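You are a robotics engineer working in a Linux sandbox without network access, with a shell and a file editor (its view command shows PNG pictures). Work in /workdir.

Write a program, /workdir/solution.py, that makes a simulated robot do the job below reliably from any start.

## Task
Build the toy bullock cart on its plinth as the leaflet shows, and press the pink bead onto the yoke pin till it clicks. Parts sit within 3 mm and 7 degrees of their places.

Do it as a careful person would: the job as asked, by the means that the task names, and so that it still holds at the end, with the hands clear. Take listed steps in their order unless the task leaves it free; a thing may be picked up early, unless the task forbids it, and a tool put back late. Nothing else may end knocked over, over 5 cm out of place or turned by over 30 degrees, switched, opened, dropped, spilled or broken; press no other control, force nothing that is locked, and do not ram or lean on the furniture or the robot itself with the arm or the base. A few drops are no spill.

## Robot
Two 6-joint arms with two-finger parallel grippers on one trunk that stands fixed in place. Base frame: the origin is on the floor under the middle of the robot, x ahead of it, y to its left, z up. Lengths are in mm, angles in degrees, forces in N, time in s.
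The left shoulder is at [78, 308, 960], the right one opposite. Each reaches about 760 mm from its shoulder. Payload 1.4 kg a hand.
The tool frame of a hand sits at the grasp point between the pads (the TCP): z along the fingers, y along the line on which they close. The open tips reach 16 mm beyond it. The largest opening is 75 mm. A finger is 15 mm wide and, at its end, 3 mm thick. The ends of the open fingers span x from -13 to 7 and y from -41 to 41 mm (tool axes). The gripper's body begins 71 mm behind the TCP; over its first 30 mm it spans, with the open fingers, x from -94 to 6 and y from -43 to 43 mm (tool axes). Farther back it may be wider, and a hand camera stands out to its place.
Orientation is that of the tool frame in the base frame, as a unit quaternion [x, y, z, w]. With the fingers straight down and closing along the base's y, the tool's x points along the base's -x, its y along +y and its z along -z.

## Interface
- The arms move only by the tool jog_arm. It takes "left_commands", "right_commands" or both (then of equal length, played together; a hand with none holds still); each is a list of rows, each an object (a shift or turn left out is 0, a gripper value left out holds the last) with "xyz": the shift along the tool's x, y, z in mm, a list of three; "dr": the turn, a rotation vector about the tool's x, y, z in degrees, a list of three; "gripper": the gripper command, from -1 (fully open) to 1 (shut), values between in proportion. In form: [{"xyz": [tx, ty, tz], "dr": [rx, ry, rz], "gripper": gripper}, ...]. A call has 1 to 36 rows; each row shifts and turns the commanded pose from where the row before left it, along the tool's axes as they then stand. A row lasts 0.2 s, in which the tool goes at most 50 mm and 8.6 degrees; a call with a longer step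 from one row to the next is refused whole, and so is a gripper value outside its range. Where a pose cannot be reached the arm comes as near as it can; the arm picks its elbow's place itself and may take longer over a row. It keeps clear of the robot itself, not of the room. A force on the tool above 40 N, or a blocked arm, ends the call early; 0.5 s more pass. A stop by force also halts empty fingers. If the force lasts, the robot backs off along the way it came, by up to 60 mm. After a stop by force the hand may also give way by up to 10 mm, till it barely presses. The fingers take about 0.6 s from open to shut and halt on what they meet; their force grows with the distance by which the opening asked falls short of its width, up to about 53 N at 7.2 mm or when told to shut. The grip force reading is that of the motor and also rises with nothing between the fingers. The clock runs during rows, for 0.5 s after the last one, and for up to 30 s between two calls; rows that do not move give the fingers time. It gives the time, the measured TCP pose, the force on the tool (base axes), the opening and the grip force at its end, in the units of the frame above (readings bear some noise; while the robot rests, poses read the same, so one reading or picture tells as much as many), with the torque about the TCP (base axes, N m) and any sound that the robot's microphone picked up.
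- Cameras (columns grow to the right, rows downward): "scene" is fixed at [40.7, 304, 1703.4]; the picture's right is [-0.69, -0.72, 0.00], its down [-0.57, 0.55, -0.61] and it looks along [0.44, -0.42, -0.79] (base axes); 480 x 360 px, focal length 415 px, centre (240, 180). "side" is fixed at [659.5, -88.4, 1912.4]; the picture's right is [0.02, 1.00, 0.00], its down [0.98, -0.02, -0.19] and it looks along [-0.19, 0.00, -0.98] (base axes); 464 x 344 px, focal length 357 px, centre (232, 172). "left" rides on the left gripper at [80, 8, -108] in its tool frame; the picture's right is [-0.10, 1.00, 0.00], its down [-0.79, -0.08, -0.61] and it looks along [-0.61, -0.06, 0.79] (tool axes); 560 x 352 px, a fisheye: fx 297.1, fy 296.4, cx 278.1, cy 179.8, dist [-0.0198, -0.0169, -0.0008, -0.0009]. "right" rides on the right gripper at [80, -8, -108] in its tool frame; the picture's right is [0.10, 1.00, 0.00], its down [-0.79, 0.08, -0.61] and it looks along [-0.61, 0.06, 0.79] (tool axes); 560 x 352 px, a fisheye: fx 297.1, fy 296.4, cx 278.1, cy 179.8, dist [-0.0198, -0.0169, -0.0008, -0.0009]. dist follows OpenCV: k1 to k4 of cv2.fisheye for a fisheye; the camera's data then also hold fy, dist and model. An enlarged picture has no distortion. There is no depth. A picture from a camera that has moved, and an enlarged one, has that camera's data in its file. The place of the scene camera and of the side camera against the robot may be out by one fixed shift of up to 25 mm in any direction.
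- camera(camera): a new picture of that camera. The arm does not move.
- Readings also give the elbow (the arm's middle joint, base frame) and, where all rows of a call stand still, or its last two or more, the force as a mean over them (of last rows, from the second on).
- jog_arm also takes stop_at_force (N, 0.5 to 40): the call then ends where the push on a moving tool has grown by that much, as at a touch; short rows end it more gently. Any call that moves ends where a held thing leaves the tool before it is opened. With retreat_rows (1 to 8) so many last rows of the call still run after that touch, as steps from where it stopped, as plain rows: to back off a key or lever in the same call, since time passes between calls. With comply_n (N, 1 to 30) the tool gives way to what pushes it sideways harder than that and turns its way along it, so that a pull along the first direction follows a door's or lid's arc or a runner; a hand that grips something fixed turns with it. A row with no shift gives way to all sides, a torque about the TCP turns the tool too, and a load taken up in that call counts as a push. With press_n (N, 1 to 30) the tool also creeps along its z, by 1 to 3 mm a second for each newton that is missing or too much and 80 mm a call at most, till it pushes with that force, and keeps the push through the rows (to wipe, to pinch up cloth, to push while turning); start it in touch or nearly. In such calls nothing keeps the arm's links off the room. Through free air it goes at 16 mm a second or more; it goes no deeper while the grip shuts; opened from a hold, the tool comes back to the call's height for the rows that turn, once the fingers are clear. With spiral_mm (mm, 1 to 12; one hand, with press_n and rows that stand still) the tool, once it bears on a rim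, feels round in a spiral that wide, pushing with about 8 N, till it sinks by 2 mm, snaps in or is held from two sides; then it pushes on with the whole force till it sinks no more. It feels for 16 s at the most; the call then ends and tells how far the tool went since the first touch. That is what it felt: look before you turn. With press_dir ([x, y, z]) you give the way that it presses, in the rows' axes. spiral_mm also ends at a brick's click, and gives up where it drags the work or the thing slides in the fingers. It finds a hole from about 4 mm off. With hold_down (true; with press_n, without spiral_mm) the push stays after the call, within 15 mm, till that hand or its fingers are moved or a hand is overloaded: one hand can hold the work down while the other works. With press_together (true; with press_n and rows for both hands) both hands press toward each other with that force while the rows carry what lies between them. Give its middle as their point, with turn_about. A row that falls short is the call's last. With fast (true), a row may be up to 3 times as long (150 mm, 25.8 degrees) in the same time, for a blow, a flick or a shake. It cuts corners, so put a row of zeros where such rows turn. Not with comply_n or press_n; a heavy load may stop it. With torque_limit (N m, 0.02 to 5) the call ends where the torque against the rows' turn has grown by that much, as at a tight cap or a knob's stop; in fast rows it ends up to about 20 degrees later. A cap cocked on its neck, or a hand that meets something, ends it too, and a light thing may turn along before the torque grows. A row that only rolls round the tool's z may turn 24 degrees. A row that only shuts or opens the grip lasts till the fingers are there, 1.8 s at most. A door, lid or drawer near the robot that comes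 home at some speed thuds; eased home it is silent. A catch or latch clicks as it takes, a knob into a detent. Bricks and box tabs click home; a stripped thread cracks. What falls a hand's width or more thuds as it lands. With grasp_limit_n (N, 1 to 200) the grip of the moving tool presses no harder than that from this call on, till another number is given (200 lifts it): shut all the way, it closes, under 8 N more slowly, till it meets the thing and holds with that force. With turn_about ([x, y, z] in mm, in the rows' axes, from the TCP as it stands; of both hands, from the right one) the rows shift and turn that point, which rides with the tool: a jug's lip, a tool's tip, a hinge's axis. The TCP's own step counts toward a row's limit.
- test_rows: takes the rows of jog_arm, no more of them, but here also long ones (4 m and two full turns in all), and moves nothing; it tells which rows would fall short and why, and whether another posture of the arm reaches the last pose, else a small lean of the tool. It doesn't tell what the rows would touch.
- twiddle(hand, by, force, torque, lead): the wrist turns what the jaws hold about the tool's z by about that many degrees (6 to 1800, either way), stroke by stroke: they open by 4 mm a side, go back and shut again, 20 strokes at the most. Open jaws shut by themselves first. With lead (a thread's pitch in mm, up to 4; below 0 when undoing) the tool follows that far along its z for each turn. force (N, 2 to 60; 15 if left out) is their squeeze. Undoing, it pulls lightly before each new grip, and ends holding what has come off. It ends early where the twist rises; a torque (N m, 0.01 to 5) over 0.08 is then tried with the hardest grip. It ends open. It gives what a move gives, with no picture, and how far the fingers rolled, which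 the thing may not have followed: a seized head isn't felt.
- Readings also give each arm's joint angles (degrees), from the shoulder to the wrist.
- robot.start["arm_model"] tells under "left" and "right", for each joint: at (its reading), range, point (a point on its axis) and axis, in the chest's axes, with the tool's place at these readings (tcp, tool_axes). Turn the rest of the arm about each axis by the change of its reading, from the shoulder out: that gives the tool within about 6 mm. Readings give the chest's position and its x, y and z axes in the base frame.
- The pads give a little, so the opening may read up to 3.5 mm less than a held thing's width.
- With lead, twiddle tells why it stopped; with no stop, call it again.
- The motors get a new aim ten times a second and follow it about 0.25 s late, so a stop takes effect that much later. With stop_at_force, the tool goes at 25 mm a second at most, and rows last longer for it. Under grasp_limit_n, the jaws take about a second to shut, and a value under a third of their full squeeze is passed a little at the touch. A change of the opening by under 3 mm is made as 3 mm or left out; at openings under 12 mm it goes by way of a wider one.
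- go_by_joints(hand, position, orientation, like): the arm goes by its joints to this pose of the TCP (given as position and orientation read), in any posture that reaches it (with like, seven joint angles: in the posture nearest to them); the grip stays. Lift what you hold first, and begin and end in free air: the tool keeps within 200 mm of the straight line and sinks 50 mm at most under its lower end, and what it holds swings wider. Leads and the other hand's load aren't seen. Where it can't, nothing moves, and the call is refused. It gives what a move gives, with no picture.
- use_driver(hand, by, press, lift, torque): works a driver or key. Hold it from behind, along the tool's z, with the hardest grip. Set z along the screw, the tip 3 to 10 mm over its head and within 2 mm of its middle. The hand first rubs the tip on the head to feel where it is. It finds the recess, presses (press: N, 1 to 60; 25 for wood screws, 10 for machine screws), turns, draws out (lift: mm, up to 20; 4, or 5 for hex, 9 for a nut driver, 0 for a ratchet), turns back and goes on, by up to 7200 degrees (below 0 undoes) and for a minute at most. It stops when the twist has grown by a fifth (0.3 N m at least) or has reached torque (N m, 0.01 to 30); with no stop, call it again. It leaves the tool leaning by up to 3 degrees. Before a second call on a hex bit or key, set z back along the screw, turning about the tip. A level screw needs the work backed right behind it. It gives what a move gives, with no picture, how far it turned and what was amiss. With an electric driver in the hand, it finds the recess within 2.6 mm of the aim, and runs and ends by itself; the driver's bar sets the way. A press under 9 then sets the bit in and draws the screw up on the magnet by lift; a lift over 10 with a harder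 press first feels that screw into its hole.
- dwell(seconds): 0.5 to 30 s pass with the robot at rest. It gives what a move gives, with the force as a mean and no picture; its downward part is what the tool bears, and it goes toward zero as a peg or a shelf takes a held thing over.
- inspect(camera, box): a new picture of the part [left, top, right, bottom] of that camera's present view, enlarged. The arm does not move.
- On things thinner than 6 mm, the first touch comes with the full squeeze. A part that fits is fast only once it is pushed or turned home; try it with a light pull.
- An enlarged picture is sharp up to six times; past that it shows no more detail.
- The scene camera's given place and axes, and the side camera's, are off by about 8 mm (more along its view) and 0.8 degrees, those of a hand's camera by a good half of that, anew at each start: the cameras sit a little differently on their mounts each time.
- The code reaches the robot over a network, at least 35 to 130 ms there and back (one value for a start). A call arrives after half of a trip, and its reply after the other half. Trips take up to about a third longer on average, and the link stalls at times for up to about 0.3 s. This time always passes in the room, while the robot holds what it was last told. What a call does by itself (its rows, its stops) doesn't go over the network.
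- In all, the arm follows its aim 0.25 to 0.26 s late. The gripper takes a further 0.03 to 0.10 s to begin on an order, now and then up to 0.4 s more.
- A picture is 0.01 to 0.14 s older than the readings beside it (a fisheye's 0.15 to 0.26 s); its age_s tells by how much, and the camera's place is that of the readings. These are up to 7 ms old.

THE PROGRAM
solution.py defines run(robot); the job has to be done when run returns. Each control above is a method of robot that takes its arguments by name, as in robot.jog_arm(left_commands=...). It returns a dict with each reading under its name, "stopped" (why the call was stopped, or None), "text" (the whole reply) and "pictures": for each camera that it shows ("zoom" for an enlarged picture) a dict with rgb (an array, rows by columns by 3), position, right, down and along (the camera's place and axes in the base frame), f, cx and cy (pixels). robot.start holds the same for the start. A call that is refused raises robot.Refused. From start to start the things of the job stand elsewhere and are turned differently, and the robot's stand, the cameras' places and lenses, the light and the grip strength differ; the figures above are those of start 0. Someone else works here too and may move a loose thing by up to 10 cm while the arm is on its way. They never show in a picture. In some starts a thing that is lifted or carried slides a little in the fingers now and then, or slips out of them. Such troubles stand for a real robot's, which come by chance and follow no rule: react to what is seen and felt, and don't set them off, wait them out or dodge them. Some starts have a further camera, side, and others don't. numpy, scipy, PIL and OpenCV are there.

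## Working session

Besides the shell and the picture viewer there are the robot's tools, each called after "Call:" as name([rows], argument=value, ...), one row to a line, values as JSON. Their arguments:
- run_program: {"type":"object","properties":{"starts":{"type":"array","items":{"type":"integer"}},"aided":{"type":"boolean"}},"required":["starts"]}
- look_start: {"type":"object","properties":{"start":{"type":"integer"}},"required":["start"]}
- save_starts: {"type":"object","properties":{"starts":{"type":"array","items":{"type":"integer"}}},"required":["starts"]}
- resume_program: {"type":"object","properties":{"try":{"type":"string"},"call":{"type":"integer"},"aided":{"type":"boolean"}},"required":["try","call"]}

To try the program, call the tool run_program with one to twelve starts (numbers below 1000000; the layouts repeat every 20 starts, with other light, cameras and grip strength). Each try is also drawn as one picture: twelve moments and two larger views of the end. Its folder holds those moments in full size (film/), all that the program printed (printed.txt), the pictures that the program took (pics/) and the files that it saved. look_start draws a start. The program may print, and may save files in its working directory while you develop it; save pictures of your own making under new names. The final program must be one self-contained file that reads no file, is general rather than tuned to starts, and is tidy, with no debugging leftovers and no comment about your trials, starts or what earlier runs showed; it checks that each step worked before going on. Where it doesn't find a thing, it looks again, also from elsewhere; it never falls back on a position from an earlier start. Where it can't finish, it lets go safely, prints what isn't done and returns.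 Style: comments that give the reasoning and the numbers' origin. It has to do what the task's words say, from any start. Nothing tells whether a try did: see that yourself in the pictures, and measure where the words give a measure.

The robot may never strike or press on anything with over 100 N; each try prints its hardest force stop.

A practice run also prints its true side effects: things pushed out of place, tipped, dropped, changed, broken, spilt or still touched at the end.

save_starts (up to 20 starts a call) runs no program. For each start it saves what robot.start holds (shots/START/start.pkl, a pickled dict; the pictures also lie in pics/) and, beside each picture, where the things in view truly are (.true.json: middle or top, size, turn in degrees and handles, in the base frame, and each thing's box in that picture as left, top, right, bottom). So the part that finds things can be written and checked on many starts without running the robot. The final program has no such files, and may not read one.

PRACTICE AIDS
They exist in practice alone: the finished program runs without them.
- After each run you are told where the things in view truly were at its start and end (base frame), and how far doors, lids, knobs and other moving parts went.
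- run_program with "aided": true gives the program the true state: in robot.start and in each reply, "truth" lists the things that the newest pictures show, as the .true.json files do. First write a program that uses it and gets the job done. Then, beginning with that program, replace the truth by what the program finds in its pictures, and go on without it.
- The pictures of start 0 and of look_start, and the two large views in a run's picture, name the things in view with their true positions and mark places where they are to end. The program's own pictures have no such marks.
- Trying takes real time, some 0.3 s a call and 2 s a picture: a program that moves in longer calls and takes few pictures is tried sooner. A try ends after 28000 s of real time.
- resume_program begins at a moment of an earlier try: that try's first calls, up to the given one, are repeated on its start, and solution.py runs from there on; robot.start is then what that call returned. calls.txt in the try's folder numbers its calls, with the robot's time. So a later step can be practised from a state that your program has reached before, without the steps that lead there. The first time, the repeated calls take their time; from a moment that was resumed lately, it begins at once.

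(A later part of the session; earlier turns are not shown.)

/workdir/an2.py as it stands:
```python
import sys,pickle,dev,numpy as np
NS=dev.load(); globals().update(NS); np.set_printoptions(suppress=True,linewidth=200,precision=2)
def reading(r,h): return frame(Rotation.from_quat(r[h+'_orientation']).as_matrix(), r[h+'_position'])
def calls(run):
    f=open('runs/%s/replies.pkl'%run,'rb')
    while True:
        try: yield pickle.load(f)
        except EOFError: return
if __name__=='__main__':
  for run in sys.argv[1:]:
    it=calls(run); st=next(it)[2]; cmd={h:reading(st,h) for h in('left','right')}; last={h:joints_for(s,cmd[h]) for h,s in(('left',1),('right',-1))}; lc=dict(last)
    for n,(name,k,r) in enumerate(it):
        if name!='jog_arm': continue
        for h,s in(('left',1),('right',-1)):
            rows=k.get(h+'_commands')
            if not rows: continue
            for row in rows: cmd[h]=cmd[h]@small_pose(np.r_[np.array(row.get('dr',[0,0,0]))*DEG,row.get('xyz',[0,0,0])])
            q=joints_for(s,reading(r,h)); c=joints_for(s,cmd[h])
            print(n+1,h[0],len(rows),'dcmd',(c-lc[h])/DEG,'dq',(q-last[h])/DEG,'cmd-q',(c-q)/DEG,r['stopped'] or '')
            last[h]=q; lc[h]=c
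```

```bash
cd /workdir && cat src/e_world.py src/g_plan.py
```

```text
# ---------------------------------------------------------------- the things of the job

class Kind:
    """A shape with the ways in which it comes to rest, each as its own direction that then points up (it may be put
    down in the first few, the steady ones), its number of equal positions about z, and where it can be pinched."""

    ROUND = 24

    def __init__(self, shape, rests, steady=1, folds=1, pinches=(), yaws=np.arange(0, 360, 15)):
        self.shape, self.pinches, self.grasps = shape, pinches, None
        self.copies = turn(Z, np.arange(folds) * 2 * np.pi / folds)
        rests = [inverse(along(up)) if abs(unit(up)[2]) < 1 else turn(X, np.arccos(up[2])) for up in rests]
        turns = [turn(Z, DEG * yaws[:1 if folds == self.ROUND and abs(rest[2, 2]) > 0.999 else None]) @ rest for rest in rests]
        self.turns, self.steady_turns = np.vstack(turns), np.vstack([some[::2] for some in turns[:steady]])


def lying(degrees):
    """The upward direction of a turned part that lies with its top end raised by that angle."""
    return np.cos(degrees * DEG), 0, np.sin(degrees * DEG)


def pinches_round(axis, point, across, cost=0.0):
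    """Pinches (point, line of closing, cost) all round a turned stretch."""
    return [(point, turn(axis, angle * DEG)[:3, :3] @ across, cost) for angle in range(0, 180, 15)]


def bar_pinches(places, height):
    """A bar is best held by two faces; if the arm can't reach so, two opposite edges will do."""
    return [((x, 0, height / 2), (0, np.cos(angle * DEG), np.sin(angle * DEG)), cost + extra) for x, cost in places
            for angle, extra in ((0, 0), (90, 0), (20, 5), (-20, 5), (32, 5), (-32, 5))]


def make_kinds():
    askew, bar, endless = np.arange(-18, 19, 6), [Z, Y, -Y, -Z], Kind.ROUND

    def turned(shape, rests, steady, *heights):
        return Kind(shape, rests, steady, endless, [((0, 0, z), Y, cost) for z, cost in heights])

    return {
        'leaflet': Kind(leaflet_shape(), [Z], yaws=askew),
        'left tray': Kind(left_tray_shape(), [Z], yaws=askew),
        'right tray': Kind(right_tray_shape(), [Z], yaws=askew),
        'plinth': Kind(plinth_shape(), [Z], 1, 1, pinches_round(Z, (BED_X + PEG_X, 0, 61), Y), np.arange(0, 360, 10)),
        'bullock': Kind(bullock_shape(), [Z, Y, -Y, (-0.79, 0, 0.62)], 3, 1,
                        [pinch for x in (-12, -3, 8) for pinch in pinches_round(X, (x, 0, BACK), Y)]),
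        'bed': Kind(bed_shape(), [(-0.09, 0, 1), Z, -Z], 1, 1, [((x, 0, DECK / 2), Y, 0) for x in (-20, 20)]
                    + [pinch for y in (-46, 46) for pinch in pinches_round(Y, (0, y, AXLE_Z), X, 3)]),
        'wheel': Kind(wheel_shape(), [lying(80), lying(-80), X], 2, endless, [((37, 0, 0), Z, 0)]),
        'linchpin': turned(linchpin_shape(), [lying(0), Z, -Z, lying(22)], 1, (9, 0)),
        'driver': turned(driver_shape(), [lying(0), Z, -Z], 1, (57.5, 0.3), (31, 0), (9, 0.5)),
        'churn': turned(churn_shape(), [lying(-8), Z, -Z, lying(28)], 1, (42.5, 0), (14.5, 0.3)),
        'red stake': turned(stake_shape('red'), [lying(0), Z], 1, (34, 0), (22, 0.2)),
        'yellow stake': turned(stake_shape('yellow'), [lying(0), Z], 1, (34, 0), (22, 0.2)),
        'rail': Kind(rail_shape(), bar, 3, 2, bar_pinches([(0, 0), (14, 0.5)], 8)),
        'yoke': Kind(yoke_shape(), bar, 3, 2, bar_pinches([(17, 0), (22, 0.5)], 6.7)),
        'bead': turned(bead_shape(), [lying(0), Z], 2, (9.5, 0)),
    }


class Thing(Node):
    def __init__(self, world, name):
        self.kind = world.kinds[name]
        super().__init__(world, name, self.kind.shape)
        self.homes = []         # (tray, pose on it): where such a part is kept
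        self.checked = True     # false while its pose is only a guess from afar


class World(Belief):
    """All things on the table, and how they are found in pictures."""

    SURE = 0.5      # outlines that fit have 0.6 to 0.9 of their edges found, false ones under 0.4

    def __init__(self):
        super().__init__()
        self.kinds = make_kinds()
        self.table = Node(self, 'table')
        self.leaflet, self.left_tray, self.right_tray, self.plinth = (
            Thing(self, name) for name in ('leaflet', 'left tray', 'right tray', 'plinth'))

        left, right, across = self.left_tray, self.right_tray, turn(Z, -90 * DEG)
        self.parts = []
        for name, tray, pose in (
                [('bed', left, shift(BED_AT) @ across)]
                + [('wheel', left, shift(place) @ along(X)) for place in WHEELS_AT]
                + [('red stake' if 0 < k < 5 else 'yellow stake', right, shift(place)) for k, place in enumerate(STAKES_AT)]
                + [('rail', right, shift(place) @ across) for place in RAILS_AT] + [('yoke', right, shift(YOKE_AT) @ across)]):
            self.parts.append(Thing(self, name))
            self.parts[-1].homes = [(tray, pose)]
        self.racked = list(self.parts)
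        for name, tray, holes in (('bullock', None, []), ('bullock', None, []), ('driver', right, RIGHT_HOLES),
                                  ('churn', right, RIGHT_HOLES), ('bead', None, []), ('linchpin', left, LEFT_HOLES),
                                  ('linchpin', left, LEFT_HOLES)):
            self.parts.append(Thing(self, name))
            self.parts[-1].homes = [(tray, shift(*hole, 0)) for hole in holes]

    def named(self, name):
        return [part for part in self.parts if part.name == name]

    def forget(self, thing):
        self.scenery = [other for other in self.scenery if not other.rides_on(thing)]

    def ground(self, points):
        """The height of what lies under the points: table, tray or plinth."""
        height = np.full(points.shape[:-1], float(TABLE_TOP))
        for slab, half, top in ((self.left_tray, TRAY_HALF, TRAY_HEIGHT), (self.right_tray, TRAY_HALF, TRAY_HEIGHT),
                                (self.plinth, PLINTH_HALF, SLAB)):
            if slab in self.scenery:
                height[np.all(abs(carry(inverse(slab.pose()), points)[..., :2]) < half, -1)] = TABLE_TOP + top
        return height

    def settle(self, shape, poses):
        """The poses, raised or lowered till the shape just touches the ground."""
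        points = carry(poses, shape.extremes)
        ground = TABLE_TOP if shape.reach > 140 else self.ground(points)
        return shift((ground - points[..., 2]).max(-1)[..., None] * Z) @ poses

    def on_table(self, points, margin=0):
        """Whether the points lie over the table, at least that far from its edges."""
        low, high = self.table.shape.points.min(0) + margin, self.table.shape.points.max(0) - margin
        points = carry(inverse(self.table.pose()), points)
        return np.all(((points > low) & (points < high))[..., :2], -1)

    def see_table(self, pictures):
        """Takes the rectangle round all large blue patches before the robot for the table; its near edge sets the direction."""
        points = []
        for picture in pictures:
            hue = opponent(picture.reduced(2).rgb)[..., 1:]
            blue = cv2.morphologyEx(np.uint8(np.all((hue < (-0.05, -0.07)) & (hue > -0.5), -1)), cv2.MORPH_OPEN, np.ones((5, 5)))
            _, labels, sizes, _ = cv2.connectedComponentsWithStats(blue)
            for label in np.flatnonzero(sizes[1:, 4] > 0.02 * blue.size):
                patch = picture.level_points(2 * np.argwhere(labels == label + 1)[:, ::-1] + 0.5, TABLE_TOP)
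                if np.mean(np.all(abs(patch[:, :2] - (600, 0)) < (250, 500), 1)) > 0.1:
                    points.append(patch)
        points = np.vstack(points)
        points = points[(abs(points[:, 0] - 550) < 350) & (abs(points[:, 1]) < 900)]
        poses = shift(0, -50, TABLE_TOP) @ turn(Z, np.arange(-10, 10, 0.5) * DEG)
        points = carry(inverse(poses), points[ConvexHull(points[:, :2]).vertices])
        best = np.argmax(points[..., 0].min(1))
        (near, right, _), left = points[best].min(0), points[best, :, 1].max()
        self.table.shape = Shape([box('table', (near, near + 900), (right, left), (-1, 0))], 50, 100)
        self.place(self.table, None, poses[best], 0, 0)

    def place(self, thing, parent, local, degrees, mm):
        """Enters a thing as found there; a tray comes with what is racked on it."""
        thing.put(parent, local, degrees, mm)
        self.forget(thing)
        self.scenery.append(thing)
        for part in self.racked:
            if part.homes[0][0] is thing:
                self.place(part, *part.homes[0], 1.5, np.array([1.2, 1.2, 0.4]))

    def try_out(self, thing, odds, parent, local):
        """Enters a thing at a guessed pose and fits it to the picture. Returns the share of its edges found."""
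        picture, large = odds.picture, thing.shape.reach > 140
        if parent is not None:
            self.place(thing, parent, local, 2, np.array([0.5, 0.5, 0.3]))
        elif large:
            self.place(thing, None, local, np.array([0.1, 0.1, 8]), np.array([40, 40, 0.1]))
        else:
            # Near the edge of a tray it may well lean on that edge.
            uneven = np.ptp(self.ground(thing.shape.reach * SPREAD_OUT + carry(local, thing.shape.middle))) > 0
            self.place(thing, None, local, np.array([14, 14, 20] if uneven else [4, 4, 20]), np.array([25, 25, 5 if uneven else 1.2]))
        group = [other for other in self.scenery if other.rides_on(thing)]
        pixels = thing.shape.reach * picture.focal / picture.project(thing.middle())[1]
        moved = np.zeros(len(self.spread))
        for size in [size for size in (4, 2) if pixels > 25 * size]:
            moved = self.fit(picture.reduced(size), group, self.spread, moved, [(4, 3, 2.5, 2), (2.5, 2, 1.5)], 150)[0]
        _, self.spread, edges = self.fit(picture, group, self.spread, moved, [(3, 2.5, 2), (2, 1.5, 1.2)], 250)
        return sum(e.support * e.worth.sum() for e in edges) / (sum(e.worth.sum() for e in edges) + 2)

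    def find(self, thing, all_odds, allowed):
        """Seeks a thing in these pictures, at the allowed points, and enters it if it is there."""
        shape, guesses = thing.shape, []
        for odds in all_odds:
            for seed in odds.seeds(shape, allowed, 2 if shape.reach > 140 else 5):
                guesses += [(score, odds, None, pose) for score, pose in odds.best_poses(
                    shape, thing.kind.turns, seed, lambda poses: self.settle(shape, poses), 3)]
            guesses += [(1.2 * odds.score(shape, (tray.pose() @ pose)[None], 1)[0], odds, tray, pose) for tray, pose in thing.homes
                        if tray in self.scenery and allowed((tray.pose() @ pose)[:3, 3])]
        before, best = self.remember(), (0, None)
        for score, odds, parent, local in sorted(guesses, key=lambda guess: -guess[0])[:6]:
            if score > best[0]:
                support = self.try_out(thing, odds, parent, local)
                merit = odds.score(shape, thing.pose()[None], 0.5)[0] * support ** 3
                DEBUG.append((thing.name, score, support, merit, thing.middle()))
                if support > 0.8 * self.SURE and merit > max(best[0], 0.06 * np.median([shape.face(way)[2] for way in (50, 100, 150)])):
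                    best = merit, self.remember()
                self.restore(before)
        if best[0] > 0:
            self.restore(best[1])
            for odds in all_odds:
                odds.add([other for other in self.scenery if other.rides_on(thing)])
        return best[0] > 0


DEBUG = []


# ---------------------------------------------------------------- planning grasps and ways

class Grasps:
    """All ways to hold a kind of part: tool poses in its frame (grasps, symmetric copies), widths and costs."""

    def __init__(self, kind):
        points, found = kind.shape.points, []
        for point, closing, cost in kind.pinches:
            for side in (1, -1)[:1 if len(kind.copies) == Kind.ROUND and closing[2] == 0 else 2]:
                across = along(side * np.array(closing), point) @ turn(X, 90 * DEG)
                x, y, z = carry(inverse(across), points).T
                width = 2 * abs(y[(np.hypot(x, z) < 4) & (abs(y) < OPEN / 2)]).max()
                if cost >= 5:       # by two edges
                    width = 2 * abs(y[np.hypot(x, z) < 7]).max()
                near = points[abs(y) > width / 2 - 0.5]
                for angle, depth in itertools.product(range(0, 360, 12), (3, 8, 11.5)):
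                    tool = across @ turn(Y, angle * DEG) @ shift(0, 0, -depth)
                    if self.fits(carry(inverse(tool), near), width) and carry(inverse(tool), kind.shape.extremes)[:, 2].min() > -62:
                        found.append((tool, width, cost + 0.8 * (depth / 11.5) ** 4, depth))
        tools, self.widths, self.costs, self.depths = map(np.array, zip(*found))
        self.tools = kind.copies @ tools[:, None]

    @staticmethod
    def fits(points, width):
        """Whether fingers that close to that width meet the part nowhere but at the pinch."""
        x, y, z = points.T
        back, front, inner, outer = finger_spans(z)
        gap = abs(y) - width / 2
        return not np.any((z < 17.5) & (x > back - 1.5) & (x < front + 1.5) & (gap > inner + 0.7) & (gap < outer + 8))


def hand_balls():
    """Balls (x, y, z, radius, finger) that cover the hand, with margins that grow away from the fingertips."""
    balls, z = [], 14.0
    while z > -70:
        back, front, _, outer = finger_spans(z)
        radius = max(2, 0.5 * outer)
        balls += [(x, side * (outer - radius), z, radius + 0.5 + 0.05 * (16 - z), side) for side in (1, -1)
                  for x in np.linspace(back + radius, front - radius, int((front - back) / radius / 1.9) + 1)]
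        z -= 1.7 * radius
    balls += [(x, y, -83, 19, 0) for x in (-84, -57, -30, -3) for y in (-39, -13, 13, 39)]
    balls += [(-44, 0, z, 38, 0) for z in (-110, -135)] + [(-44, 0, -166, 54, 0)]
    balls += [(x, 0, -119, 17, 0) for x in (10, 32, 54)] + [(x, y, -114, 21, 0) for x in (72, 84) for y in (-6, 6)]
    return np.array(balls)


HAND_BALLS = hand_balls()
CHEST_FRONT, CHEST_TOP = 125, 965


def arm_balls(side, joints, openings):
    """Centres and radii of the balls of the hand and the forearm, in each of these postures."""
    poses = link_poses(side, joints)
    centres = HAND_BALLS[:, :3] + np.asarray(openings)[..., None, None] / 2 * HAND_BALLS[:, 4:] * Y
    elbow, wrist = poses[1][:, None, :3, 3], poses[2][:, None, :3, 3]
    forearm = wrist + np.linspace(0, 1, 6)[:, None] * (elbow - wrist)
    return np.hstack([carry(poses[-1], centres), forearm]), np.r_[HAND_BALLS[:, 3], np.full(6, 55)]


class Room:
    """Tells how far an arm stays from the things on the table, from the table and from the robot's chest."""

    FAR = 30

    def __init__(self, world, without=None):
        self.world = world
        things = [thing for thing in world.scenery if isinstance(thing, Thing) and not thing.rides_on(without)]
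        self.tree = cKDTree(np.vstack([np.zeros((1, 3))] + [carry(thing.pose(), thing.shape.points) for thing in things]))

    def gaps(self, centres, radii):
        gaps = np.minimum(centres[..., 2] - TABLE_TOP, np.maximum(centres[..., 0] - CHEST_FRONT, centres[..., 2] - CHEST_TOP))
        for these in radii < 8, (radii >= 8) & (radii < 25), radii >= 25:
            if these.any():
                distances = self.tree.query(centres[:, these], distance_upper_bound=radii[these].max() + self.FAR)[0]
                gaps[:, these] = np.minimum(gaps[:, these], distances)
        return np.minimum((gaps - radii).min(1), self.FAR)

    def arm_gaps(self, hand, joints, openings):
        return self.gaps(*arm_balls(hand.side, joints, openings))

    def costs(self, hand, tools, openings, lift, exact=True):
        """The cost of taking or leaving a part with the tool at each of these poses: the open hand comes or goes
        along its z, the part along the lift. If not exact, only the ground is reckoned with."""
        costs = np.full(len(tools), np.inf)
        tips = carry(tools, np.array([(x, y, 15) for x in (-6, 6) for y in (-1, 1)]) * np.c_[np.ones(len(tools)), openings / 2 + 2,
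                                                                                       np.ones(len(tools))][:, None])
        index = np.flatnonzero((tools[:, 2, 2] < 0.1) & (tips[..., 2].min(1) > TABLE_TOP))
        joints = hand.joints_for(tools[index])
        index, joints = index[np.isfinite(strain(joints))], joints[np.isfinite(strain(joints))]
        postures = [joints, hand.joints_for(tools[index] @ shift(-BACK_OFF * Z)), hand.joints_for(shift(lift) @ tools[index])]
        lean = angle_between(tools[index, :3, 2], -Z) / (50 * DEG)
        costs[index] = np.max([strain(joints) for joints in postures], 0) + lean ** 2
        keep = np.isfinite(costs[index])
        postures.insert(1, (postures[0] + postures[1]) / 2)
        for joints in postures if exact else postures[:1]:
            these = index[keep]
            if len(these):
                centres, radii = arm_balls(hand.side, joints[keep], openings[these])
                gaps = self.gaps(centres, radii) if exact else (centres[..., 2] - self.world.ground(centres) - radii).min(1)
                costs[these] += np.where(gaps > 0, (4 if joints is postures[0] else 1) * np.exp(-gaps / 3), np.inf)
                keep = np.isfinite(costs[index])
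        return costs


BACK_OFF = 45       # how far from a grasp the open hand waits


class Station:
    """A pose in which a part rests: on the ground (no base), or fitted to a base along the entry, that deep."""

    def __init__(self, base, local, entry=Z, depth=0.0):
        self.base, self.local, self.entry, self.depth = base, local, np.array(entry, float), depth

    def pose(self):
        return self.local if self.base is None else self.base.pose() @ self.local

    def way_out(self):
        return self.entry if self.base is None else self.base.pose()[:3, :3] @ self.entry

    def lift(self):
        return (self.depth + 22) * self.way_out()


class Route:
    """The cheapest way to bring a part to one of its goals, if need be by putting it down and taking it anew."""

    REGRASP = 7

    def __init__(self, world, hands, part, goals, spare):
        self.world, self.hands, self.part, self.goals, self.spare = world, hands, part, goals, spare
        self.room = Room(world, part)
        if part.kind.grasps is None:
            part.kind.grasps = Grasps(part.kind)
        self.grasps, self.stations = part.kind.grasps, list(goals)
        self.tables, self.exact = [self.table(goal, True).min(-1) for goal in goals], set(range(len(goals)))

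    def opening(self, width, station):
        """Fingers that leave a fitted part open less than those that come for a loose one."""
        return np.clip(width + (7 if station in self.goals else self.spare), 13, OPEN)

    def table(self, station, exact):
        """Costs by hand, grasp and symmetric copy."""
        tools, shape = (station.pose() @ self.grasps.tools).reshape(-1, 4, 4), self.grasps.tools.shape[:2]
        openings = self.opening(np.repeat(self.grasps.widths, shape[1]), station)
        return np.array([self.room.costs(hand, tools, openings, station.lift(), exact).reshape(shape) + self.grasps.costs[:, None] / 2
                         for hand in self.hands])

    def spots(self):
        """Free, level places within easy reach, with the part in all its steady poses; and the free holes made for it."""
        world, shape = self.world, self.part.shape
        grid = np.array([(x, y, 0.0) for x in range(260, 580, 15) for y in range(-600, 600, 15)])
        rims = world.ground(grid[:, None] + (shape.reach + 8) * SPREAD_OUT[::5])
        grid[:, 2] = rims.max(1)
        others = self.room.tree.data[self.room.tree.data[:, 2] > world.ground(self.room.tree.data) + 3]
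        free = cKDTree(others[:, :2]).query(grid[:, :2])[0] - shape.reach
        handy = abs(np.hypot(grid[:, 0] - 60, abs(grid[:, 1]) - 300) - 420)
        worth = np.minimum(free, 60) - 0.15 * handy
        worth[(np.ptp(rims, axis=1) > 0) | (free < 12) | ~world.on_table(grid, shape.reach + 30)] = -np.inf
        stations = [Station(tray, pose, Z, -shape.points[:, 2].min()) for tray, pose in self.part.homes
                    if len(self.part.kind.copies) == Kind.ROUND and pose[2, 3] == 0
                    and self.room.tree.query(carry(tray.pose() @ pose, 20 * Z))[0] > 14]
        for side in (1, 1, 1, -1, -1, -1, 0, 0):        # some for each hand, some between them
            here = np.where(side * grid[:, 1] > 0 if side else abs(grid[:, 1]) < 220, worth, -np.inf)
            if here.max() > -np.inf:
                point = grid[here.argmax()]
                worth[np.linalg.norm(grid - point, axis=1) < 90] = -np.inf
                poses = world.settle(shape, shift(point) @ self.part.kind.steady_turns @ shift(-shape.middle))
                stations += [Station(None, pose) for pose in poses]
        return stations

    def best(self, first_costs):
        """The number of the best next station and the whole cost, given what it costs to get to each station."""
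        totals = first_costs(True)
        if totals[:len(self.goals)].min() < self.REGRASP + 2:
            return totals[:len(self.goals)].argmin(), totals[:len(self.goals)].min()
        if len(self.stations) == len(self.goals):
            self.stations += self.spots()
            self.tables += [self.table(station, False).min(-1) for station in self.stations[len(self.goals):]]
        while True:
            tables = np.array(self.tables)
            to_go = np.where(np.arange(len(tables)) < len(self.goals), 0, np.inf)
            for _ in range(3):
                holding = (tables + to_go[:, None, None]).min(0)
                to_go = np.minimum(to_go, (tables + holding).min((1, 2)) + self.REGRASP)
            totals = first_costs(False) + to_go
            chain = [totals.argmin()]
            while chain[-1] >= len(self.goals) and len(chain) < 4:
                chain.append(np.argmin((tables[chain[-1]] + tables).min((1, 2)) + to_go + np.isin(range(len(tables)), chain) * 99))
            if self.exact.issuperset(chain) or totals.min() == np.inf:
                return chain[0], totals.min()
            for number in set(chain) - self.exact:
                self.tables[number] = self.table(self.stations[number], True).min(-1)
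                self.exact.add(number)

    def pick(self, station, penalty):
        """The hand, the grasp's number and its tool pose (in the part's frame) to take the part from where it rests."""
        table = self.table(station, True) + penalty
        number, cost = self.best(lambda _: (table.min(-1) + np.array(self.tables)).min((1, 2)))
        if cost == np.inf:
            return None
        hand, grasp, copy = np.unravel_index(np.argmin(table + self.tables[number][..., None]), table.shape)
        self.cost, self.next = cost, self.stations[number]
        return self.hands[hand], grasp, self.grasps.tools[grasp, copy]

    def put(self, hand):
        """The next station for the part as it really sits in the hand, and the symmetric copy to go for."""
        tools, known = self.part.kind.copies @ inverse(self.part.local), {}

        def costs(number):
            station, exact = self.stations[number], number in self.exact
            if (number, exact) not in known:
                openings = np.full(len(tools), self.opening(hand.width + 1, station))
                known[number, exact] = self.room.costs(hand, station.pose() @ tools, openings, station.lift(), exact)
            return known[number, exact]

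        number, cost = self.best(lambda _: np.array([costs(number).min() for number in range(len(self.stations))]))
        return None if cost == np.inf else (self.stations[number], self.part.kind.copies[costs(number).argmin()])
```

```bash
cd /workdir && cat src/h_move.py hook.py fake.py dev.py build.py x1.py
```

```text
# ---------------------------------------------------------------- getting about, and looking

def around(point, radius):
    return point + radius * SPREAD_OUT


class Robot:
    """Both arms and all cameras, with what is known of the things."""

    PARKED = np.array([75, -5, 95, 80, 0, 0]) * DEG       # the left hand up and out to its side

    def __init__(self, robot):
        self.world = World()
        self.hands = [Hand(self.world, robot, name) for name in ('left', 'right')]
        self.cameras = [Camera(self.world, robot, name) for name in ('scene', 'side') if name in robot.start['pictures']]
        self.not_at = {name: [] for name in self.world.kinds}      # places that looked right from afar, and weren't

    def other(self, hand):
        return self.hands[hand is self.hands[0]]

    def balls(self, hand, joints, opening):
        """The balls that cover an arm and what it holds, in each of these postures."""
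        centres, radii = arm_balls(hand.side, joints, np.full(len(joints), opening))
        if hand.held is not None:
            points = hand.held.shape.points
            points = np.vstack([points[(steps(100, 1) * len(points)).astype(int)], hand.held.shape.extremes[::2]])
            centres = np.hstack([centres, carry(link_poses(hand.side, joints)[-1] @ hand.held.local, points)])
            radii = np.r_[radii, np.full(len(points), 2)]
        tools = link_poses(hand.side, joints)[-1]
        return carry(hand.true_pose(tools) @ inverse(tools), centres), radii

    def gaps_between_arms(self, hand, joints):
        other = self.other(hand)
        (mine, radii), (others, other_radii) = self.balls(hand, joints, OPEN), self.balls(other, other.joints[None], other.width)
        some, few = np.flatnonzero((radii > 10) | (np.arange(len(radii)) % 6 == 0)), (other_radii > 10) | (np.arange(len(other_radii)) % 6 == 0)
        distances = np.linalg.norm(mine[:, some, None] - others[0, few], axis=-1)
        return (distances - radii[some, None] - other_radii[few]).min((1, 2))

    def way_to(self, hand, goal, opening):
        """Postures that lead to the goal clear of all things, by raising the arm at either end if need be."""
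        room, best = Room(self.world, hand.held), (-np.inf,)
        for first, last in sorted(itertools.product((0, 6, 13, 22, 34), repeat=2), key=sum):
            path = [hand.joints] + [joints - up * DEG * np.eye(6)[1] for joints, up in ((hand.joints, first), (goal, last)) if up] + [goal]
            joints = np.vstack([np.linspace(a, b, int(abs(b - a).max() / (2 * DEG)) + 2) for a, b in zip(path, path[1:])])
            centres, radii = self.balls(hand, joints, max(opening, hand.width))
            gaps = room.gaps(centres, radii)
            # Near its ends a way can't be clearer than they are.
            travel = np.r_[0, np.cumsum(np.linalg.norm(np.diff(centres[:, 0], axis=0), axis=1))]
            needed = np.minimum(np.minimum(gaps[0] + 0.15 * travel, gaps[-1] + 0.15 * (travel[-1] - travel)), Room.FAR) - 4
            if (gaps - needed).min() > best[0]:
                best = (gaps - needed).min(), path[1:], joints
            if best[0] >= 0:
                break
        return best[1:]

    def travel(self, hand, goal, opening=None, leeway=45):
        """Takes an arm through free air to a posture; the other arm makes way if it has to."""
        if not np.all(np.isfinite(goal)):
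            raise Trouble('the place is out of reach')
        path, joints = self.way_to(hand, goal, hand.width if opening is None else opening)
        if self.gaps_between_arms(hand, joints).min() < min(leeway, self.gaps_between_arms(hand, joints[:1])[0] - 5):
            self.park(self.other(hand))
        stopped = hand.follow(path, opening=opening)
        if stopped:
            raise Trouble(f'the {hand.name} arm was stopped on its way: {stopped}')

    def park(self, hand):
        goal = self.PARKED * (hand.side, 1, 1, 1, 1, 1)
        if abs(goal - hand.joints).max() > 5 * DEG:
            hand.follow(self.way_to(hand, goal, hand.width)[0])

    def seen_share(self, eye, points, without):
        """The share of the points that nothing hides from the eye."""
        shown = [(thing.shape, thing.pose()) for thing in self.world.scenery if thing not in without.body]
        return np.mean(Stage(shown, eye).cast(unit(points - eye))[0] > np.linalg.norm(points - eye, axis=1) - 3)

    def view(self, hands, points, distances, steep, across=None):
        """Brings the camera of one of these empty hands to where it sees the points, looking down about that
        steeply (degrees) and, if a line of sight is given, across that line. Returns the hand, or None."""
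        target, options, room = points.mean(0), [], Room(self.world)
        azimuth, down, roll, distance = (grid.ravel() for grid in np.meshgrid(
            np.arange(-120, 121, 15) * DEG, np.arange(20, 90, 11) * DEG, np.arange(-90, 91, 30) * DEG, distances))
        # The fingers fill one half of the picture, so the target goes into the other half.
        cameras = (shift(target) @ turn(Z, azimuth) @ turn(Y, down + 90 * DEG) @ turn(Z, roll + 90 * DEG)
                   @ shift(-distance[:, None] * Z) @ turn(X, -15 * DEG))
        for hand in hands:
            joints = hand.joints_for(cameras @ inverse(hand.camera.local))
            costs = (strain(joints) + ((down / DEG - steep) / 25) ** 2 + (distance - distances[0]) / 100
                     + np.linalg.norm(joints - hand.joints, axis=1))
            if across is not None:
                costs += 4 * dot(unit(target - cameras[:, :3, 3]), across) ** 2
            best = np.argsort(np.nan_to_num(costs, nan=np.inf))[:min(300, np.isfinite(costs).sum())]
            if len(best):
                apart = self.gaps_between_arms(hand, joints[best]) > (60 if len(hands) == 1 else -np.inf)
                best = best[apart & (room.gaps(*self.balls(hand, joints[best], OPEN)) > 22)]
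                options += [(costs[k], hand, joints[k], cameras[k, :3, 3]) for k in best]
        best = (np.inf, None, None)
        for cost, hand, joints, eye in sorted(options, key=lambda option: option[0])[:60]:
            if cost < best[0]:
                best = min(best, (cost + 8 * (1 - self.seen_share(eye, points, hand)), hand, joints), key=lambda option: option[0])
        if best[1] is not None:
            self.travel(best[1], best[2], OPEN)
        return best[1]

    def look(self, camera, points):
        """Takes a picture of these points and corrects the belief by it."""
        picture = camera.zoom(points)
        fingers = [finger for hand in self.hands for finger in hand.fingers if camera.hand is not None]
        picture.support = self.world.track(picture, [thing for thing in self.world.scenery if isinstance(thing, Thing)] + fingers)
        return picture

    def allowed(self, thing):
        """Where a thing can be: the trays stand to either side, the leaflet behind."""
        low, high = {'left tray': ((330, 100), (750, 520)), 'right tray': ((330, -550), (750, -130)), 'plinth': ((280, -300), (750, 250)),
                     'leaflet': ((680, -500), (1100, 500))}.get(thing.name, ((200, -750), (850, 750)))

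        def allowed(points):
            fine = np.all((points[..., :2] > low) & (points[..., :2] < high), -1)
            for place in self.not_at[thing.name]:
                fine = fine & (np.linalg.norm((points - place)[..., :2], axis=-1) > 18)
            return fine
        return allowed

    def seek_in(self, pictures, things):
        world = self.world
        all_odds = [Odds(picture, world.scenery) for picture in pictures]
        for thing in things:
            if thing not in world.scenery and world.find(thing, all_odds, self.allowed(thing)):
                thing.checked = False
                if thing.shape.reach > 140:
                    for picture in pictures:
                        world.track(picture, [other for other in world.scenery if other.rides_on(thing)])

    @staticmethod
    def patch(x, y, half_x, half_y):
        return np.array([(x + a, y + b, z) for a in (-half_x, half_x) for b in (-half_y, half_y) for z in (TABLE_TOP, TABLE_TOP + 60)])

    def search(self, things, near=None):
        """Seeks whichever of these things have no known place: with the fixed cameras, then from above with a hand."""
        world = self.world

        def missing():
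            return [thing for thing in things if thing not in world.scenery]

        for camera in self.cameras:
            if missing():
                for hand in self.hands:
                    self.park(hand)
                pictures = [self.look(camera, self.patch(520, y, 260, 250)) for y in (-400, -30, 340)]
                if world.table not in world.scenery:
                    wide = camera.zoom(self.patch(620, 0, 400, 700) + 250 * np.outer(np.arange(8) == 7, Z))
                    world.see_table(pictures + [wide])
                    self.seek_in(pictures, [world.left_tray, world.right_tray, world.plinth])
                    self.seek_in([wide], [world.leaflet])
                self.seek_in(pictures, things)
        edge = world.table.pose()[0, 3] + world.table.shape.points[:, 0].min()
        places = [np.array([edge + x, y, TABLE_TOP + 20]) for x in (110, 330) for y in (-480, -240, 0, 240, 480)]
        while missing() and places:
            first = missing()[0]
            hint = near if near is not None else (500, 350 if first.name in ('linchpin', 'bead') else -450, TABLE_TOP)
            place = places.pop(np.argmin(np.linalg.norm(np.subtract(places, hint), axis=1)))
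            hand = self.view(self.hands, around(place + 70 * Z, 1)[:1], (300, 360), 70)
            if hand is not None:
                self.seek_in([self.look(hand.camera, self.patch(*place[:2], 140, 150))], things)
        return not missing()

    def refind(self, thing, picture, radius):
        """Finds a thing anew near its believed place, however it may lie there."""
        world, place, before = self.world, thing.middle(), self.world.remember()
        world.forget(thing)
        thing.checked = world.find(thing, [Odds(picture, world.scenery)],
                                   lambda points: np.linalg.norm((points - place)[..., :2], axis=-1) < radius)
        if not thing.checked:
            world.restore(before)
            return False
        world.scenery += [other for other in before[2] if other.rides_on(thing) and other not in world.scenery]
        return True

    def locate(self, thing):
        """Makes sure, from near by, where and how a thing lies."""
        for _ in range(5):
            if thing in self.world.scenery and thing.checked:
                return
            if not self.search([thing], None if thing.parent is None and not thing.local[:3, 3].any() else thing.middle()):
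                break
            place, reach = thing.middle(), thing.shape.reach
            hand = self.view(self.hands, around(place + reach * Z, 1)[:1], (170 + reach, 240 + reach, 320 + reach), 60)
            if hand is not None and (self.refind(thing, self.look(hand.camera, around(place, reach + 35)), 45)
                                     or self.refind(thing, self.look(hand.camera, around(place, reach + 110)), 140)):
                return
            self.not_at[thing.name].append(place)
            self.world.forget(thing)
        raise Trouble(f'the {thing.name} is nowhere to be seen')
"""dev hook: appended to the built solution; records replies, draws pictures, logs"""
import sys,os,time,pickle,numpy as np,cv2
sys.path.insert(0,'/workdir')
import dev
class Rec:
    def __init__(s,robot): s.robot=robot; s.start=robot.start; s.Refused=robot.Refused; s.n=0; s.t=0; s.f=open('replies.pkl','wb'); pickle.dump(('start',{},robot.start),s.f)
    def __getattr__(s,name):
        def call(**k):
            r=getattr(s.robot,name)(**k); s.n+=1; s.t=r.get('t',s.t); pickle.dump((name,k,r),s.f); s.f.flush(); s.last=r; return r
        return call
class Replay:
    class Refused(Exception): pass
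    def __init__(s,run,upto=10**9): s.f=open('/workdir/runs/%s/replies.pkl'%run,'rb'); s.start=pickle.load(s.f)[2]; s.n=0; s.t=0; s.upto=upto
    def __getattr__(s,name):
        def call(**k):
            if s.n>=s.upto: raise EOFError
            n,k0,r=pickle.load(s.f); s.n+=1; s.t=r.get('t',s.t); s.last=r
            if n!=name: raise EOFError('diverged at %d: %s vs %s'%(s.n,n,name))
            return r
        return call
def install(ns,robot,draw='o'):
    t0=time.time(); np.set_printoptions(suppress=True,linewidth=200,legacy='1.25')
    def log(*w): print('[%d %.0f/%.0f]'%(robot.n,robot.t,time.time()-t0),*w,flush=True)
    ns['log']=log
    if draw: os.makedirs(draw,exist_ok=True)
    look=ns['Robot'].look
    def look2(self,camera,points):
        p=look(self,camera,points)
        if draw:
            p.raw=robot.last['pictures']['zoom']['rgb']
            im=dev.overlay(self.world,p,scale=1.5,flip=camera.hand is not None,edges=getattr(p,'edges',[]))
            cv2.imwrite('%s/%04d.jpg'%(draw,robot.n),im[...,::-1],[1,88])
        log('    look',camera.name,' '.join('%s %.2f'%(t.name.split()[-1][:5],v) for t,v in p.support.items()))
        return p
    ns['Robot'].look=look2
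    find=ns['World'].find
    def find2(self,thing,odds,allowed):
        del ns['DEBUG'][:]; r=find(self,thing,odds,allowed); b=sorted(ns['DEBUG'],key=lambda d:-d[3])[:2]
        log('    find',thing.name,r,(thing.middle().round(),thing.pose()[:3,2].round(2)) if r else '',['%.0f %.2f %.0f'%d[1:4] for d in b]); return r
    ns['World'].find=find2
    return log
"""offline stand-in: exact kinematics + constant error, ray-cast pictures, parts stick to the fingers"""
import sys,time; sys.path.insert(0,'/workdir')
import dev,numpy as np,cv2,pickle
NS=dev.load(); globals().update(NS)
class Fake:
    class Refused(Exception): pass
    def __init__(s,start,render=True):
        s.start=dev.pk('/workdir/shots/%d/start'%start); s.W=W=World(); L=dev.pk('/workdir/layouts')[start]; s.t=0; s.render=render; s.n=0
        lo=L['tb'][1]; W.table.shape=Shape([box('table',(lo[0],lo[0]+900),(lo[1],lo[1]+1185),(-1,0))],50,100)
        for k,t in enumerate([W.table,W.leaflet,W.left_tray,W.right_tray,W.plinth]+W.parts):
            t.local=L[k][1] if k in L else shift(680,-520,740); W.scenery.append(t)
        s.h={n:Hand(W,s,n) for n in('left','right')}; rng=np.random.default_rng(start)
        for h in s.h.values():
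            h.errors=np.r_[h.LASTING*rng.normal(size=6)*.7*render,np.zeros(6)]; h.read(h.reading); h.cmd=link_poses(h.side,h.joints)[-1]; h.q=h.joints.copy(); h.w=75
        s.fixed={n:camera_pose(p) for n,p in s.start['pictures'].items()}
    def reply(s):
        r=dict(stopped=None,text='',t=s.t)
        for n,h in s.h.items():
            T=link_poses(h.side,h.q)[-1]; q=(h.q/DEG).round(1)
            r.update({n+'_position':T[:3,3],n+'_orientation':Rotation.from_matrix(T[:3,:3]).as_quat(),n+'_grip_width':h.w,n+'_ft_force':np.zeros(3),n+'_joint angles':[-h.side*q[0],q[1],0,q[2],q[3],90+h.side*q[4],-h.side*q[5]]})
        for n,h in s.h.items(): h.take_in(r)
        return r
    def jog_arm(s,**k):
        for n,h in s.h.items():
            h.n=TICK*np.random.normal(size=6)*s.render; hist=[]
            for row in k.get(n+'_commands',[]):
                assert np.linalg.norm(row.get('xyz',0))<=50 and np.linalg.norm(row.get('dr',0))<=8.6
                h.cmd=h.cmd@small_pose(np.r_[np.array(row.get('dr',[0,0,0]))*DEG,row.get('xyz',[0,0,0])]); q=joints_for(h.side,h.cmd); s.t+=.2
                if np.all(np.isfinite(q)): hist.append(q)
                if 'gripper' in row and len(hist): h.q=np.clip(h.q,q-BAND+h.n,q+BAND+h.n)
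                if 'gripper' in row:
                    s.reply(); w=75*(1-row['gripper'])/2
                    if w>h.w and h.held: h.held.hand_over(None); h.held=None
                    if w<h.w and not h.held:
                        for t in s.W.parts+[s.W.plinth]:
                            x,y,z=carry(inverse(h.pose())@t.pose(),t.shape.points).T; b,f,i,_=finger_spans(z); m=(z<16)&(z>-60)&(x>b)&(x<f)&(abs(y)<h.w/2+1)
                            if m.sum()>5 and (y-i)[m].max()-(y+i)[m].min()>w:
                                hi,lo=(y-i)[m].max(),(y+i)[m].min(); w=hi-lo; t.hand_over(h); t.local=shift(0,-(hi+lo)/2,0)@t.local; h.held=t; break
                    h.w=w; s.t+=.5
            if hist:
                H=np.array([getattr(h,'c0',hist[0])]+hist+hist[-1:]*2); h.c0=hist[-1]
                for a,b,c in zip(H,H[1:],H[2:]):
                    q=.2*a+.6*b+.2*c; h.q=h.q+np.where((b-a)*(c-b)<-1e-5,.7,1)*(np.clip(h.q,q-BAND+h.n,q+BAND+h.n)-h.q)
        s.t+=.6; return s.reply()
    def inspect(s,camera,box):
        p=s.start['pictures'][camera]; b=np.array(box,float).reshape(2,2)-[p['cx'],p['cy']]; s.t+=.1
        if camera in s.h:
            h=s.h[camera]; given=h.reading@h.camera.mount; true=h.pose()@h.camera.mount; size=np.array([560,560])
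            c=np.array([(x,y) for x in b[:,0] for y in b[:,1]]); r=np.linalg.norm(c,axis=1,keepdims=True); c=c/r*np.tan(np.minimum(r/p['f'],1.1))
        else: given=s.fixed[camera]; true=shift(8,-10,5)@given; size=np.array(p['rgb'].shape[1::-1]); c=b/p['f']
        f=(size/np.ptp(c,axis=0)).min(); cc=size/2-f*(c.min(0)+c.max(0))/2; im=np.zeros((size[1],size[0],3),np.uint8)
        if s.render:
            px=np.argwhere(np.ones(size[::-1]//2))[:,::-1]*2+1.; rays=unit(np.c_[(px-cc)/f,np.ones(len(px))])@true[:3,:3].T; D=np.full(len(px),1e5); C=np.full((len(px),3),120.)
            for t in s.W.scenery:
                v=t.middle()-true[:3,3]; d=np.linalg.norm(v); m=np.flatnonzero(rays@v>(np.sqrt(d*d-t.shape.reach**2) if d>t.shape.reach else -1e9))
                if len(m):
                    dist,_,pa,no=Stage([(t.shape,t.pose())],true[:3,3]).cast(rays[m]); k=dist<D[m]; D[m[k]]=dist[k]; C[m[k]]=PAINT_TABLE[pa[k],:3]*(.75+.35*abs(no[k]@unit([.3,.2,1])))[:,None]
            im=cv2.resize(cv2.GaussianBlur(np.clip(C,0,255).reshape(*size[::-1]//2,3),(0,0),.5),tuple(size),interpolation=cv2.INTER_CUBIC).clip(0,255).astype(np.uint8)
        return dict(pictures=dict(zoom=dict(rgb=im,f=f,cx=cc[0],cy=cc[1],position=given[:3,3],right=given[:3,0],down=given[:3,1],along=given[:3,2])))
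if __name__=='__main__':
    import os,shutil; d='/workdir/runs/fake_start%s'%sys.argv[2]; shutil.rmtree(d,ignore_errors=True); os.makedirs(d); os.chdir(d)
    src=dev.source()+open('/workdir/'+sys.argv[1]).read(); open('solution.py','w').write(src); ns={}; exec(compile(src,'solution.py','exec'),ns); ns['run'](Fake(int(sys.argv[2])))
"""dev loader: concatenates src/*.py (tunable numbers marked with ~) into one namespace"""
import re,glob,pickle,json,os,numpy as np,cv2
NUM=re.compile(r'~(-?\d+\.\d+)')
def source(upto='z'):
    return ''.join(NUM.sub(r'\1',open(f).read()) for f in sorted(glob.glob('/workdir/src/*.py')) if os.path.basename(f)[0]<=upto)
def load(upto='z'):
    open('/tmp/sol_%s.py'%upto,'w').write(source(upto))
    ns={}; exec(compile(source(upto),'/tmp/sol_%s.py'%upto,'exec'),ns); return ns
def pk(f): return pickle.load(open(f if f.endswith('.pkl') else f+'.pkl','rb'))
def truth(s):
    th={}
    for f in glob.glob(f'/workdir/shots/{s%20}/pics/*.true.json'):
        for t in json.load(open(f))['things']: th[(t['name'],tuple(t['centre']))]=t
    return list(th.values())
def overlay(B,pic,things=None,scale=2,flip=True,edges=None,crop=None,found=True):
    im=cv2.resize(np.clip(getattr(pic,'raw',pic.rgb),0,255).astype(np.uint8),None,fx=scale,fy=scale,interpolation=cv2.INTER_CUBIC)
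    if edges is None: edges=B.edges(pic,things or B.scenery,1500)
    for e in edges:
        tr=np.ones(len(e))
        if found and len(e):
            e.measure(); e.evidence(np.zeros(6),1.2); tr=e.trust
        for p,t in zip(e.pixels,tr):
            cv2.circle(im,tuple(int(v) for v in ((p+.5)*scale-.5)*16),int(16*max(0.7,scale*.5)),(0,255,255) if t>.5 else (255,0,255),-1,cv2.LINE_AA,4)
    if crop is not None:
        p=np.vstack([e.pixels for e in edges if e.thing in crop] or [np.array([[0,0],[50,50]])])*scale; lo=np.maximum(p.min(0)-20,0).astype(int); hi=(p.max(0)+20).astype(int); im=im[lo[1]:hi[1],lo[0]:hi[0]]
    return np.ascontiguousarray(im[::-1,::-1]) if flip else im
def sheet(ims,out,cols,cell=None,names=None):
    if cell: ims=[cv2.resize(i,None,fx=cell/max(i.shape[:2]),fy=cell/max(i.shape[:2]),interpolation=cv2.INTER_AREA) for i in ims]
    w=max(i.shape[1] for i in ims);h=max(i.shape[0] for i in ims);R=(len(ims)+cols-1)//cols
    T=np.zeros((h*R,w*cols,3),np.uint8)
    for k,i in enumerate(ims):
        y,x=k//cols*h,k%cols*w; T[y:y+i.shape[0],x:x+i.shape[1]]=i
        if names: cv2.putText(T,str(names[k]),(x+3,y+14),0,.5,(0,0,0),3); cv2.putText(T,str(names[k]),(x+3,y+14),0,.5,(255,255,0),1)
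    cv2.imwrite('/workdir/v/'+out+'.png',T[...,::-1])
import sys,dev
tail=open(sys.argv[1]).read() if len(sys.argv)>1 else ''
open('/workdir/solution.py','w').write(dev.source()+tail)


def run(robot):
    import sys; sys.path.insert(0,'/workdir'); import hook
    robot=hook.Rec(robot); hook.install(globals(),robot)
    job=Job(robot); w=job.world
    job.survey()
    goal=job.plinth_station()
    hand,route=job.pick(w.plinth,[goal])
    job.put_down(hand,*route.put(hand))
    log('plinth',w.plinth.pose()[:3,3])
    part=w.named('bullock')[0]
    goals=[Station(w.plinth,shift(POCKET_X,y,POCKET_FLOOR),Z,10) for y in (POCKET_Y,)]
    hand,route=job.pick(part,goals)
    log(route.put(hand))
```

View /workdir/start0/pics/000_scene.png

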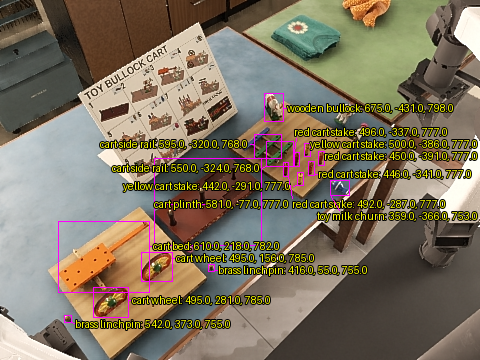

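```bash
cd /workdir && cat an3.py x2.py; ls runs | tail -20; cat t_plan.py
```

```text
from an2 import *
for run in sys.argv[1:2]:
    it=calls(run); st=next(it)[2]; cmd={h:reading(st,h) for h in('left','right')}; D=[]
    def J(r,h,s):
        a=np.array(r[h+'_joint angles']); return np.array([-s*a[0],a[1],a[3],a[4],s*(a[5]-90),-s*a[6]])
    last={h:J(st,h,s) for h,s in(('left',1),('right',-1))}; lc=dict(last)
    for n,(name,k,r) in enumerate(it):
        if name!='jog_arm': continue
        for h,s in(('left',1),('right',-1)):
            rows=k.get(h+'_commands')
            if not rows: continue
            for row in rows: cmd[h]=cmd[h]@small_pose(np.r_[np.array(row.get('dr',[0,0,0]))*DEG,row.get('xyz',[0,0,0])])
            q=J(r,h,s); c=joints_for(s,cmd[h])/DEG; ik=joints_for(s,reading(r,h))/DEG
            if n<int(sys.argv[2]): print(n+1,h[0],len(rows),'dcmd',(c-lc[h]),'dq',(q-last[h]),'cmd-q',(c-q),'ik-q',ik-q)
            e=inverse(link_poses(s,q*DEG)[-1])@reading(r,h); D.append(np.r_[ik-q,e[:3,3],rotvec(e)/DEG])
            last[h]=q; lc[h]=c
    print(np.mean(D,0),np.std(D,0)); print(r['text'][:900]); print(r[h+'_joint angles'],r[h+'_position'],r[h+'_orientation'],r[h+'_elbow'])


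def run(robot):
    import sys,os; sys.path.insert(0,'/workdir'); import hook
    robot=hook.Rec(robot); hook.install(globals(),robot)
    job=Job(robot); w=job.world; s=int(os.getcwd().split('start')[-1]); rng=np.random.default_rng(s)
    hand=job.hands[s%2]; out=[]
    for k in range(14):
        p=np.array([rng.uniform(330,480),rng.uniform(-80,80),rng.uniform(900,930)]); az=np.arctan2(p[1]-300*hand.side,p[0]-60)
        T=shift(p)@turn(Z,az)@turn(Y,(180-rng.uniform(10,45))*DEG)@turn(Z,rng.uniform(-1,1))
        q=hand.joints_for(shift(30*Z)@T)
        if not np.isfinite(strain(q)): continue
        hand.follow([q]); e0=hand.pose()[:3,3]-T[:3,3]-30*Z
        hand.slide(shift(12*Z)@T); e1=hand.pose()[:3,3]-T[:3,3]-12*Z
        pts=carry(inverse(T),p+np.array([[0,0,-40.]] if k%2 else [[44,0,-4],[-44,0,-4]])); tg=carry(T,pts)+rng.normal(size=3)*1.5
        n=robot.n; ok=hand.trim(pts,tg,0.45,Z,4); n=robot.n-n
        j,r=hand.leader(pts,Z); d=(carry(hand.pose(),pts)-tg).mean(0)[2]
        hand.follow([hand.joints-np.eye(6)[j]*(d+3)/r],0.2)
        m=carry(hand.pose(),pts)-tg; rr=hand.rates(pts)[j]; m2=m-rr*m.mean(0)[2]/r
        out.append(' '.join(map(str,('RES',e0.round(1),e1.round(1),ok,n,j,'depth %.1f'%m.mean(0)[2],'miss',np.linalg.norm(m2[:,:2],axis=1).round(2),'tilt',(rotvec(hand.pose()@inverse(T))/DEG).round(1)))))
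    print('\n'.join(out),(hand.band/DEG).round(2))
012_start4
012_start9
013_start0
013_start2
014_start0
014_start4
015_start0
015_start4
016_start0
017_start0
017_start3
018_start1
018_start2
019_start1
019_start2
020_start4
020_start5
021_start1
021_start2
fake_start1
import sys,time; sys.path.insert(0,'/workdir')
from dev import *
globals().update(load('g'))
t=time.time(); W=World(); print('world',time.time()-t, len(HAND_BALLS))
for n,k in W.kinds.items():
    if k.pinches:
        t=time.time(); g=Grasps(k); print(n,g.tools.shape[:2],np.unique(g.widths.round(1)),'%.1f s'%(time.time()-t))
```

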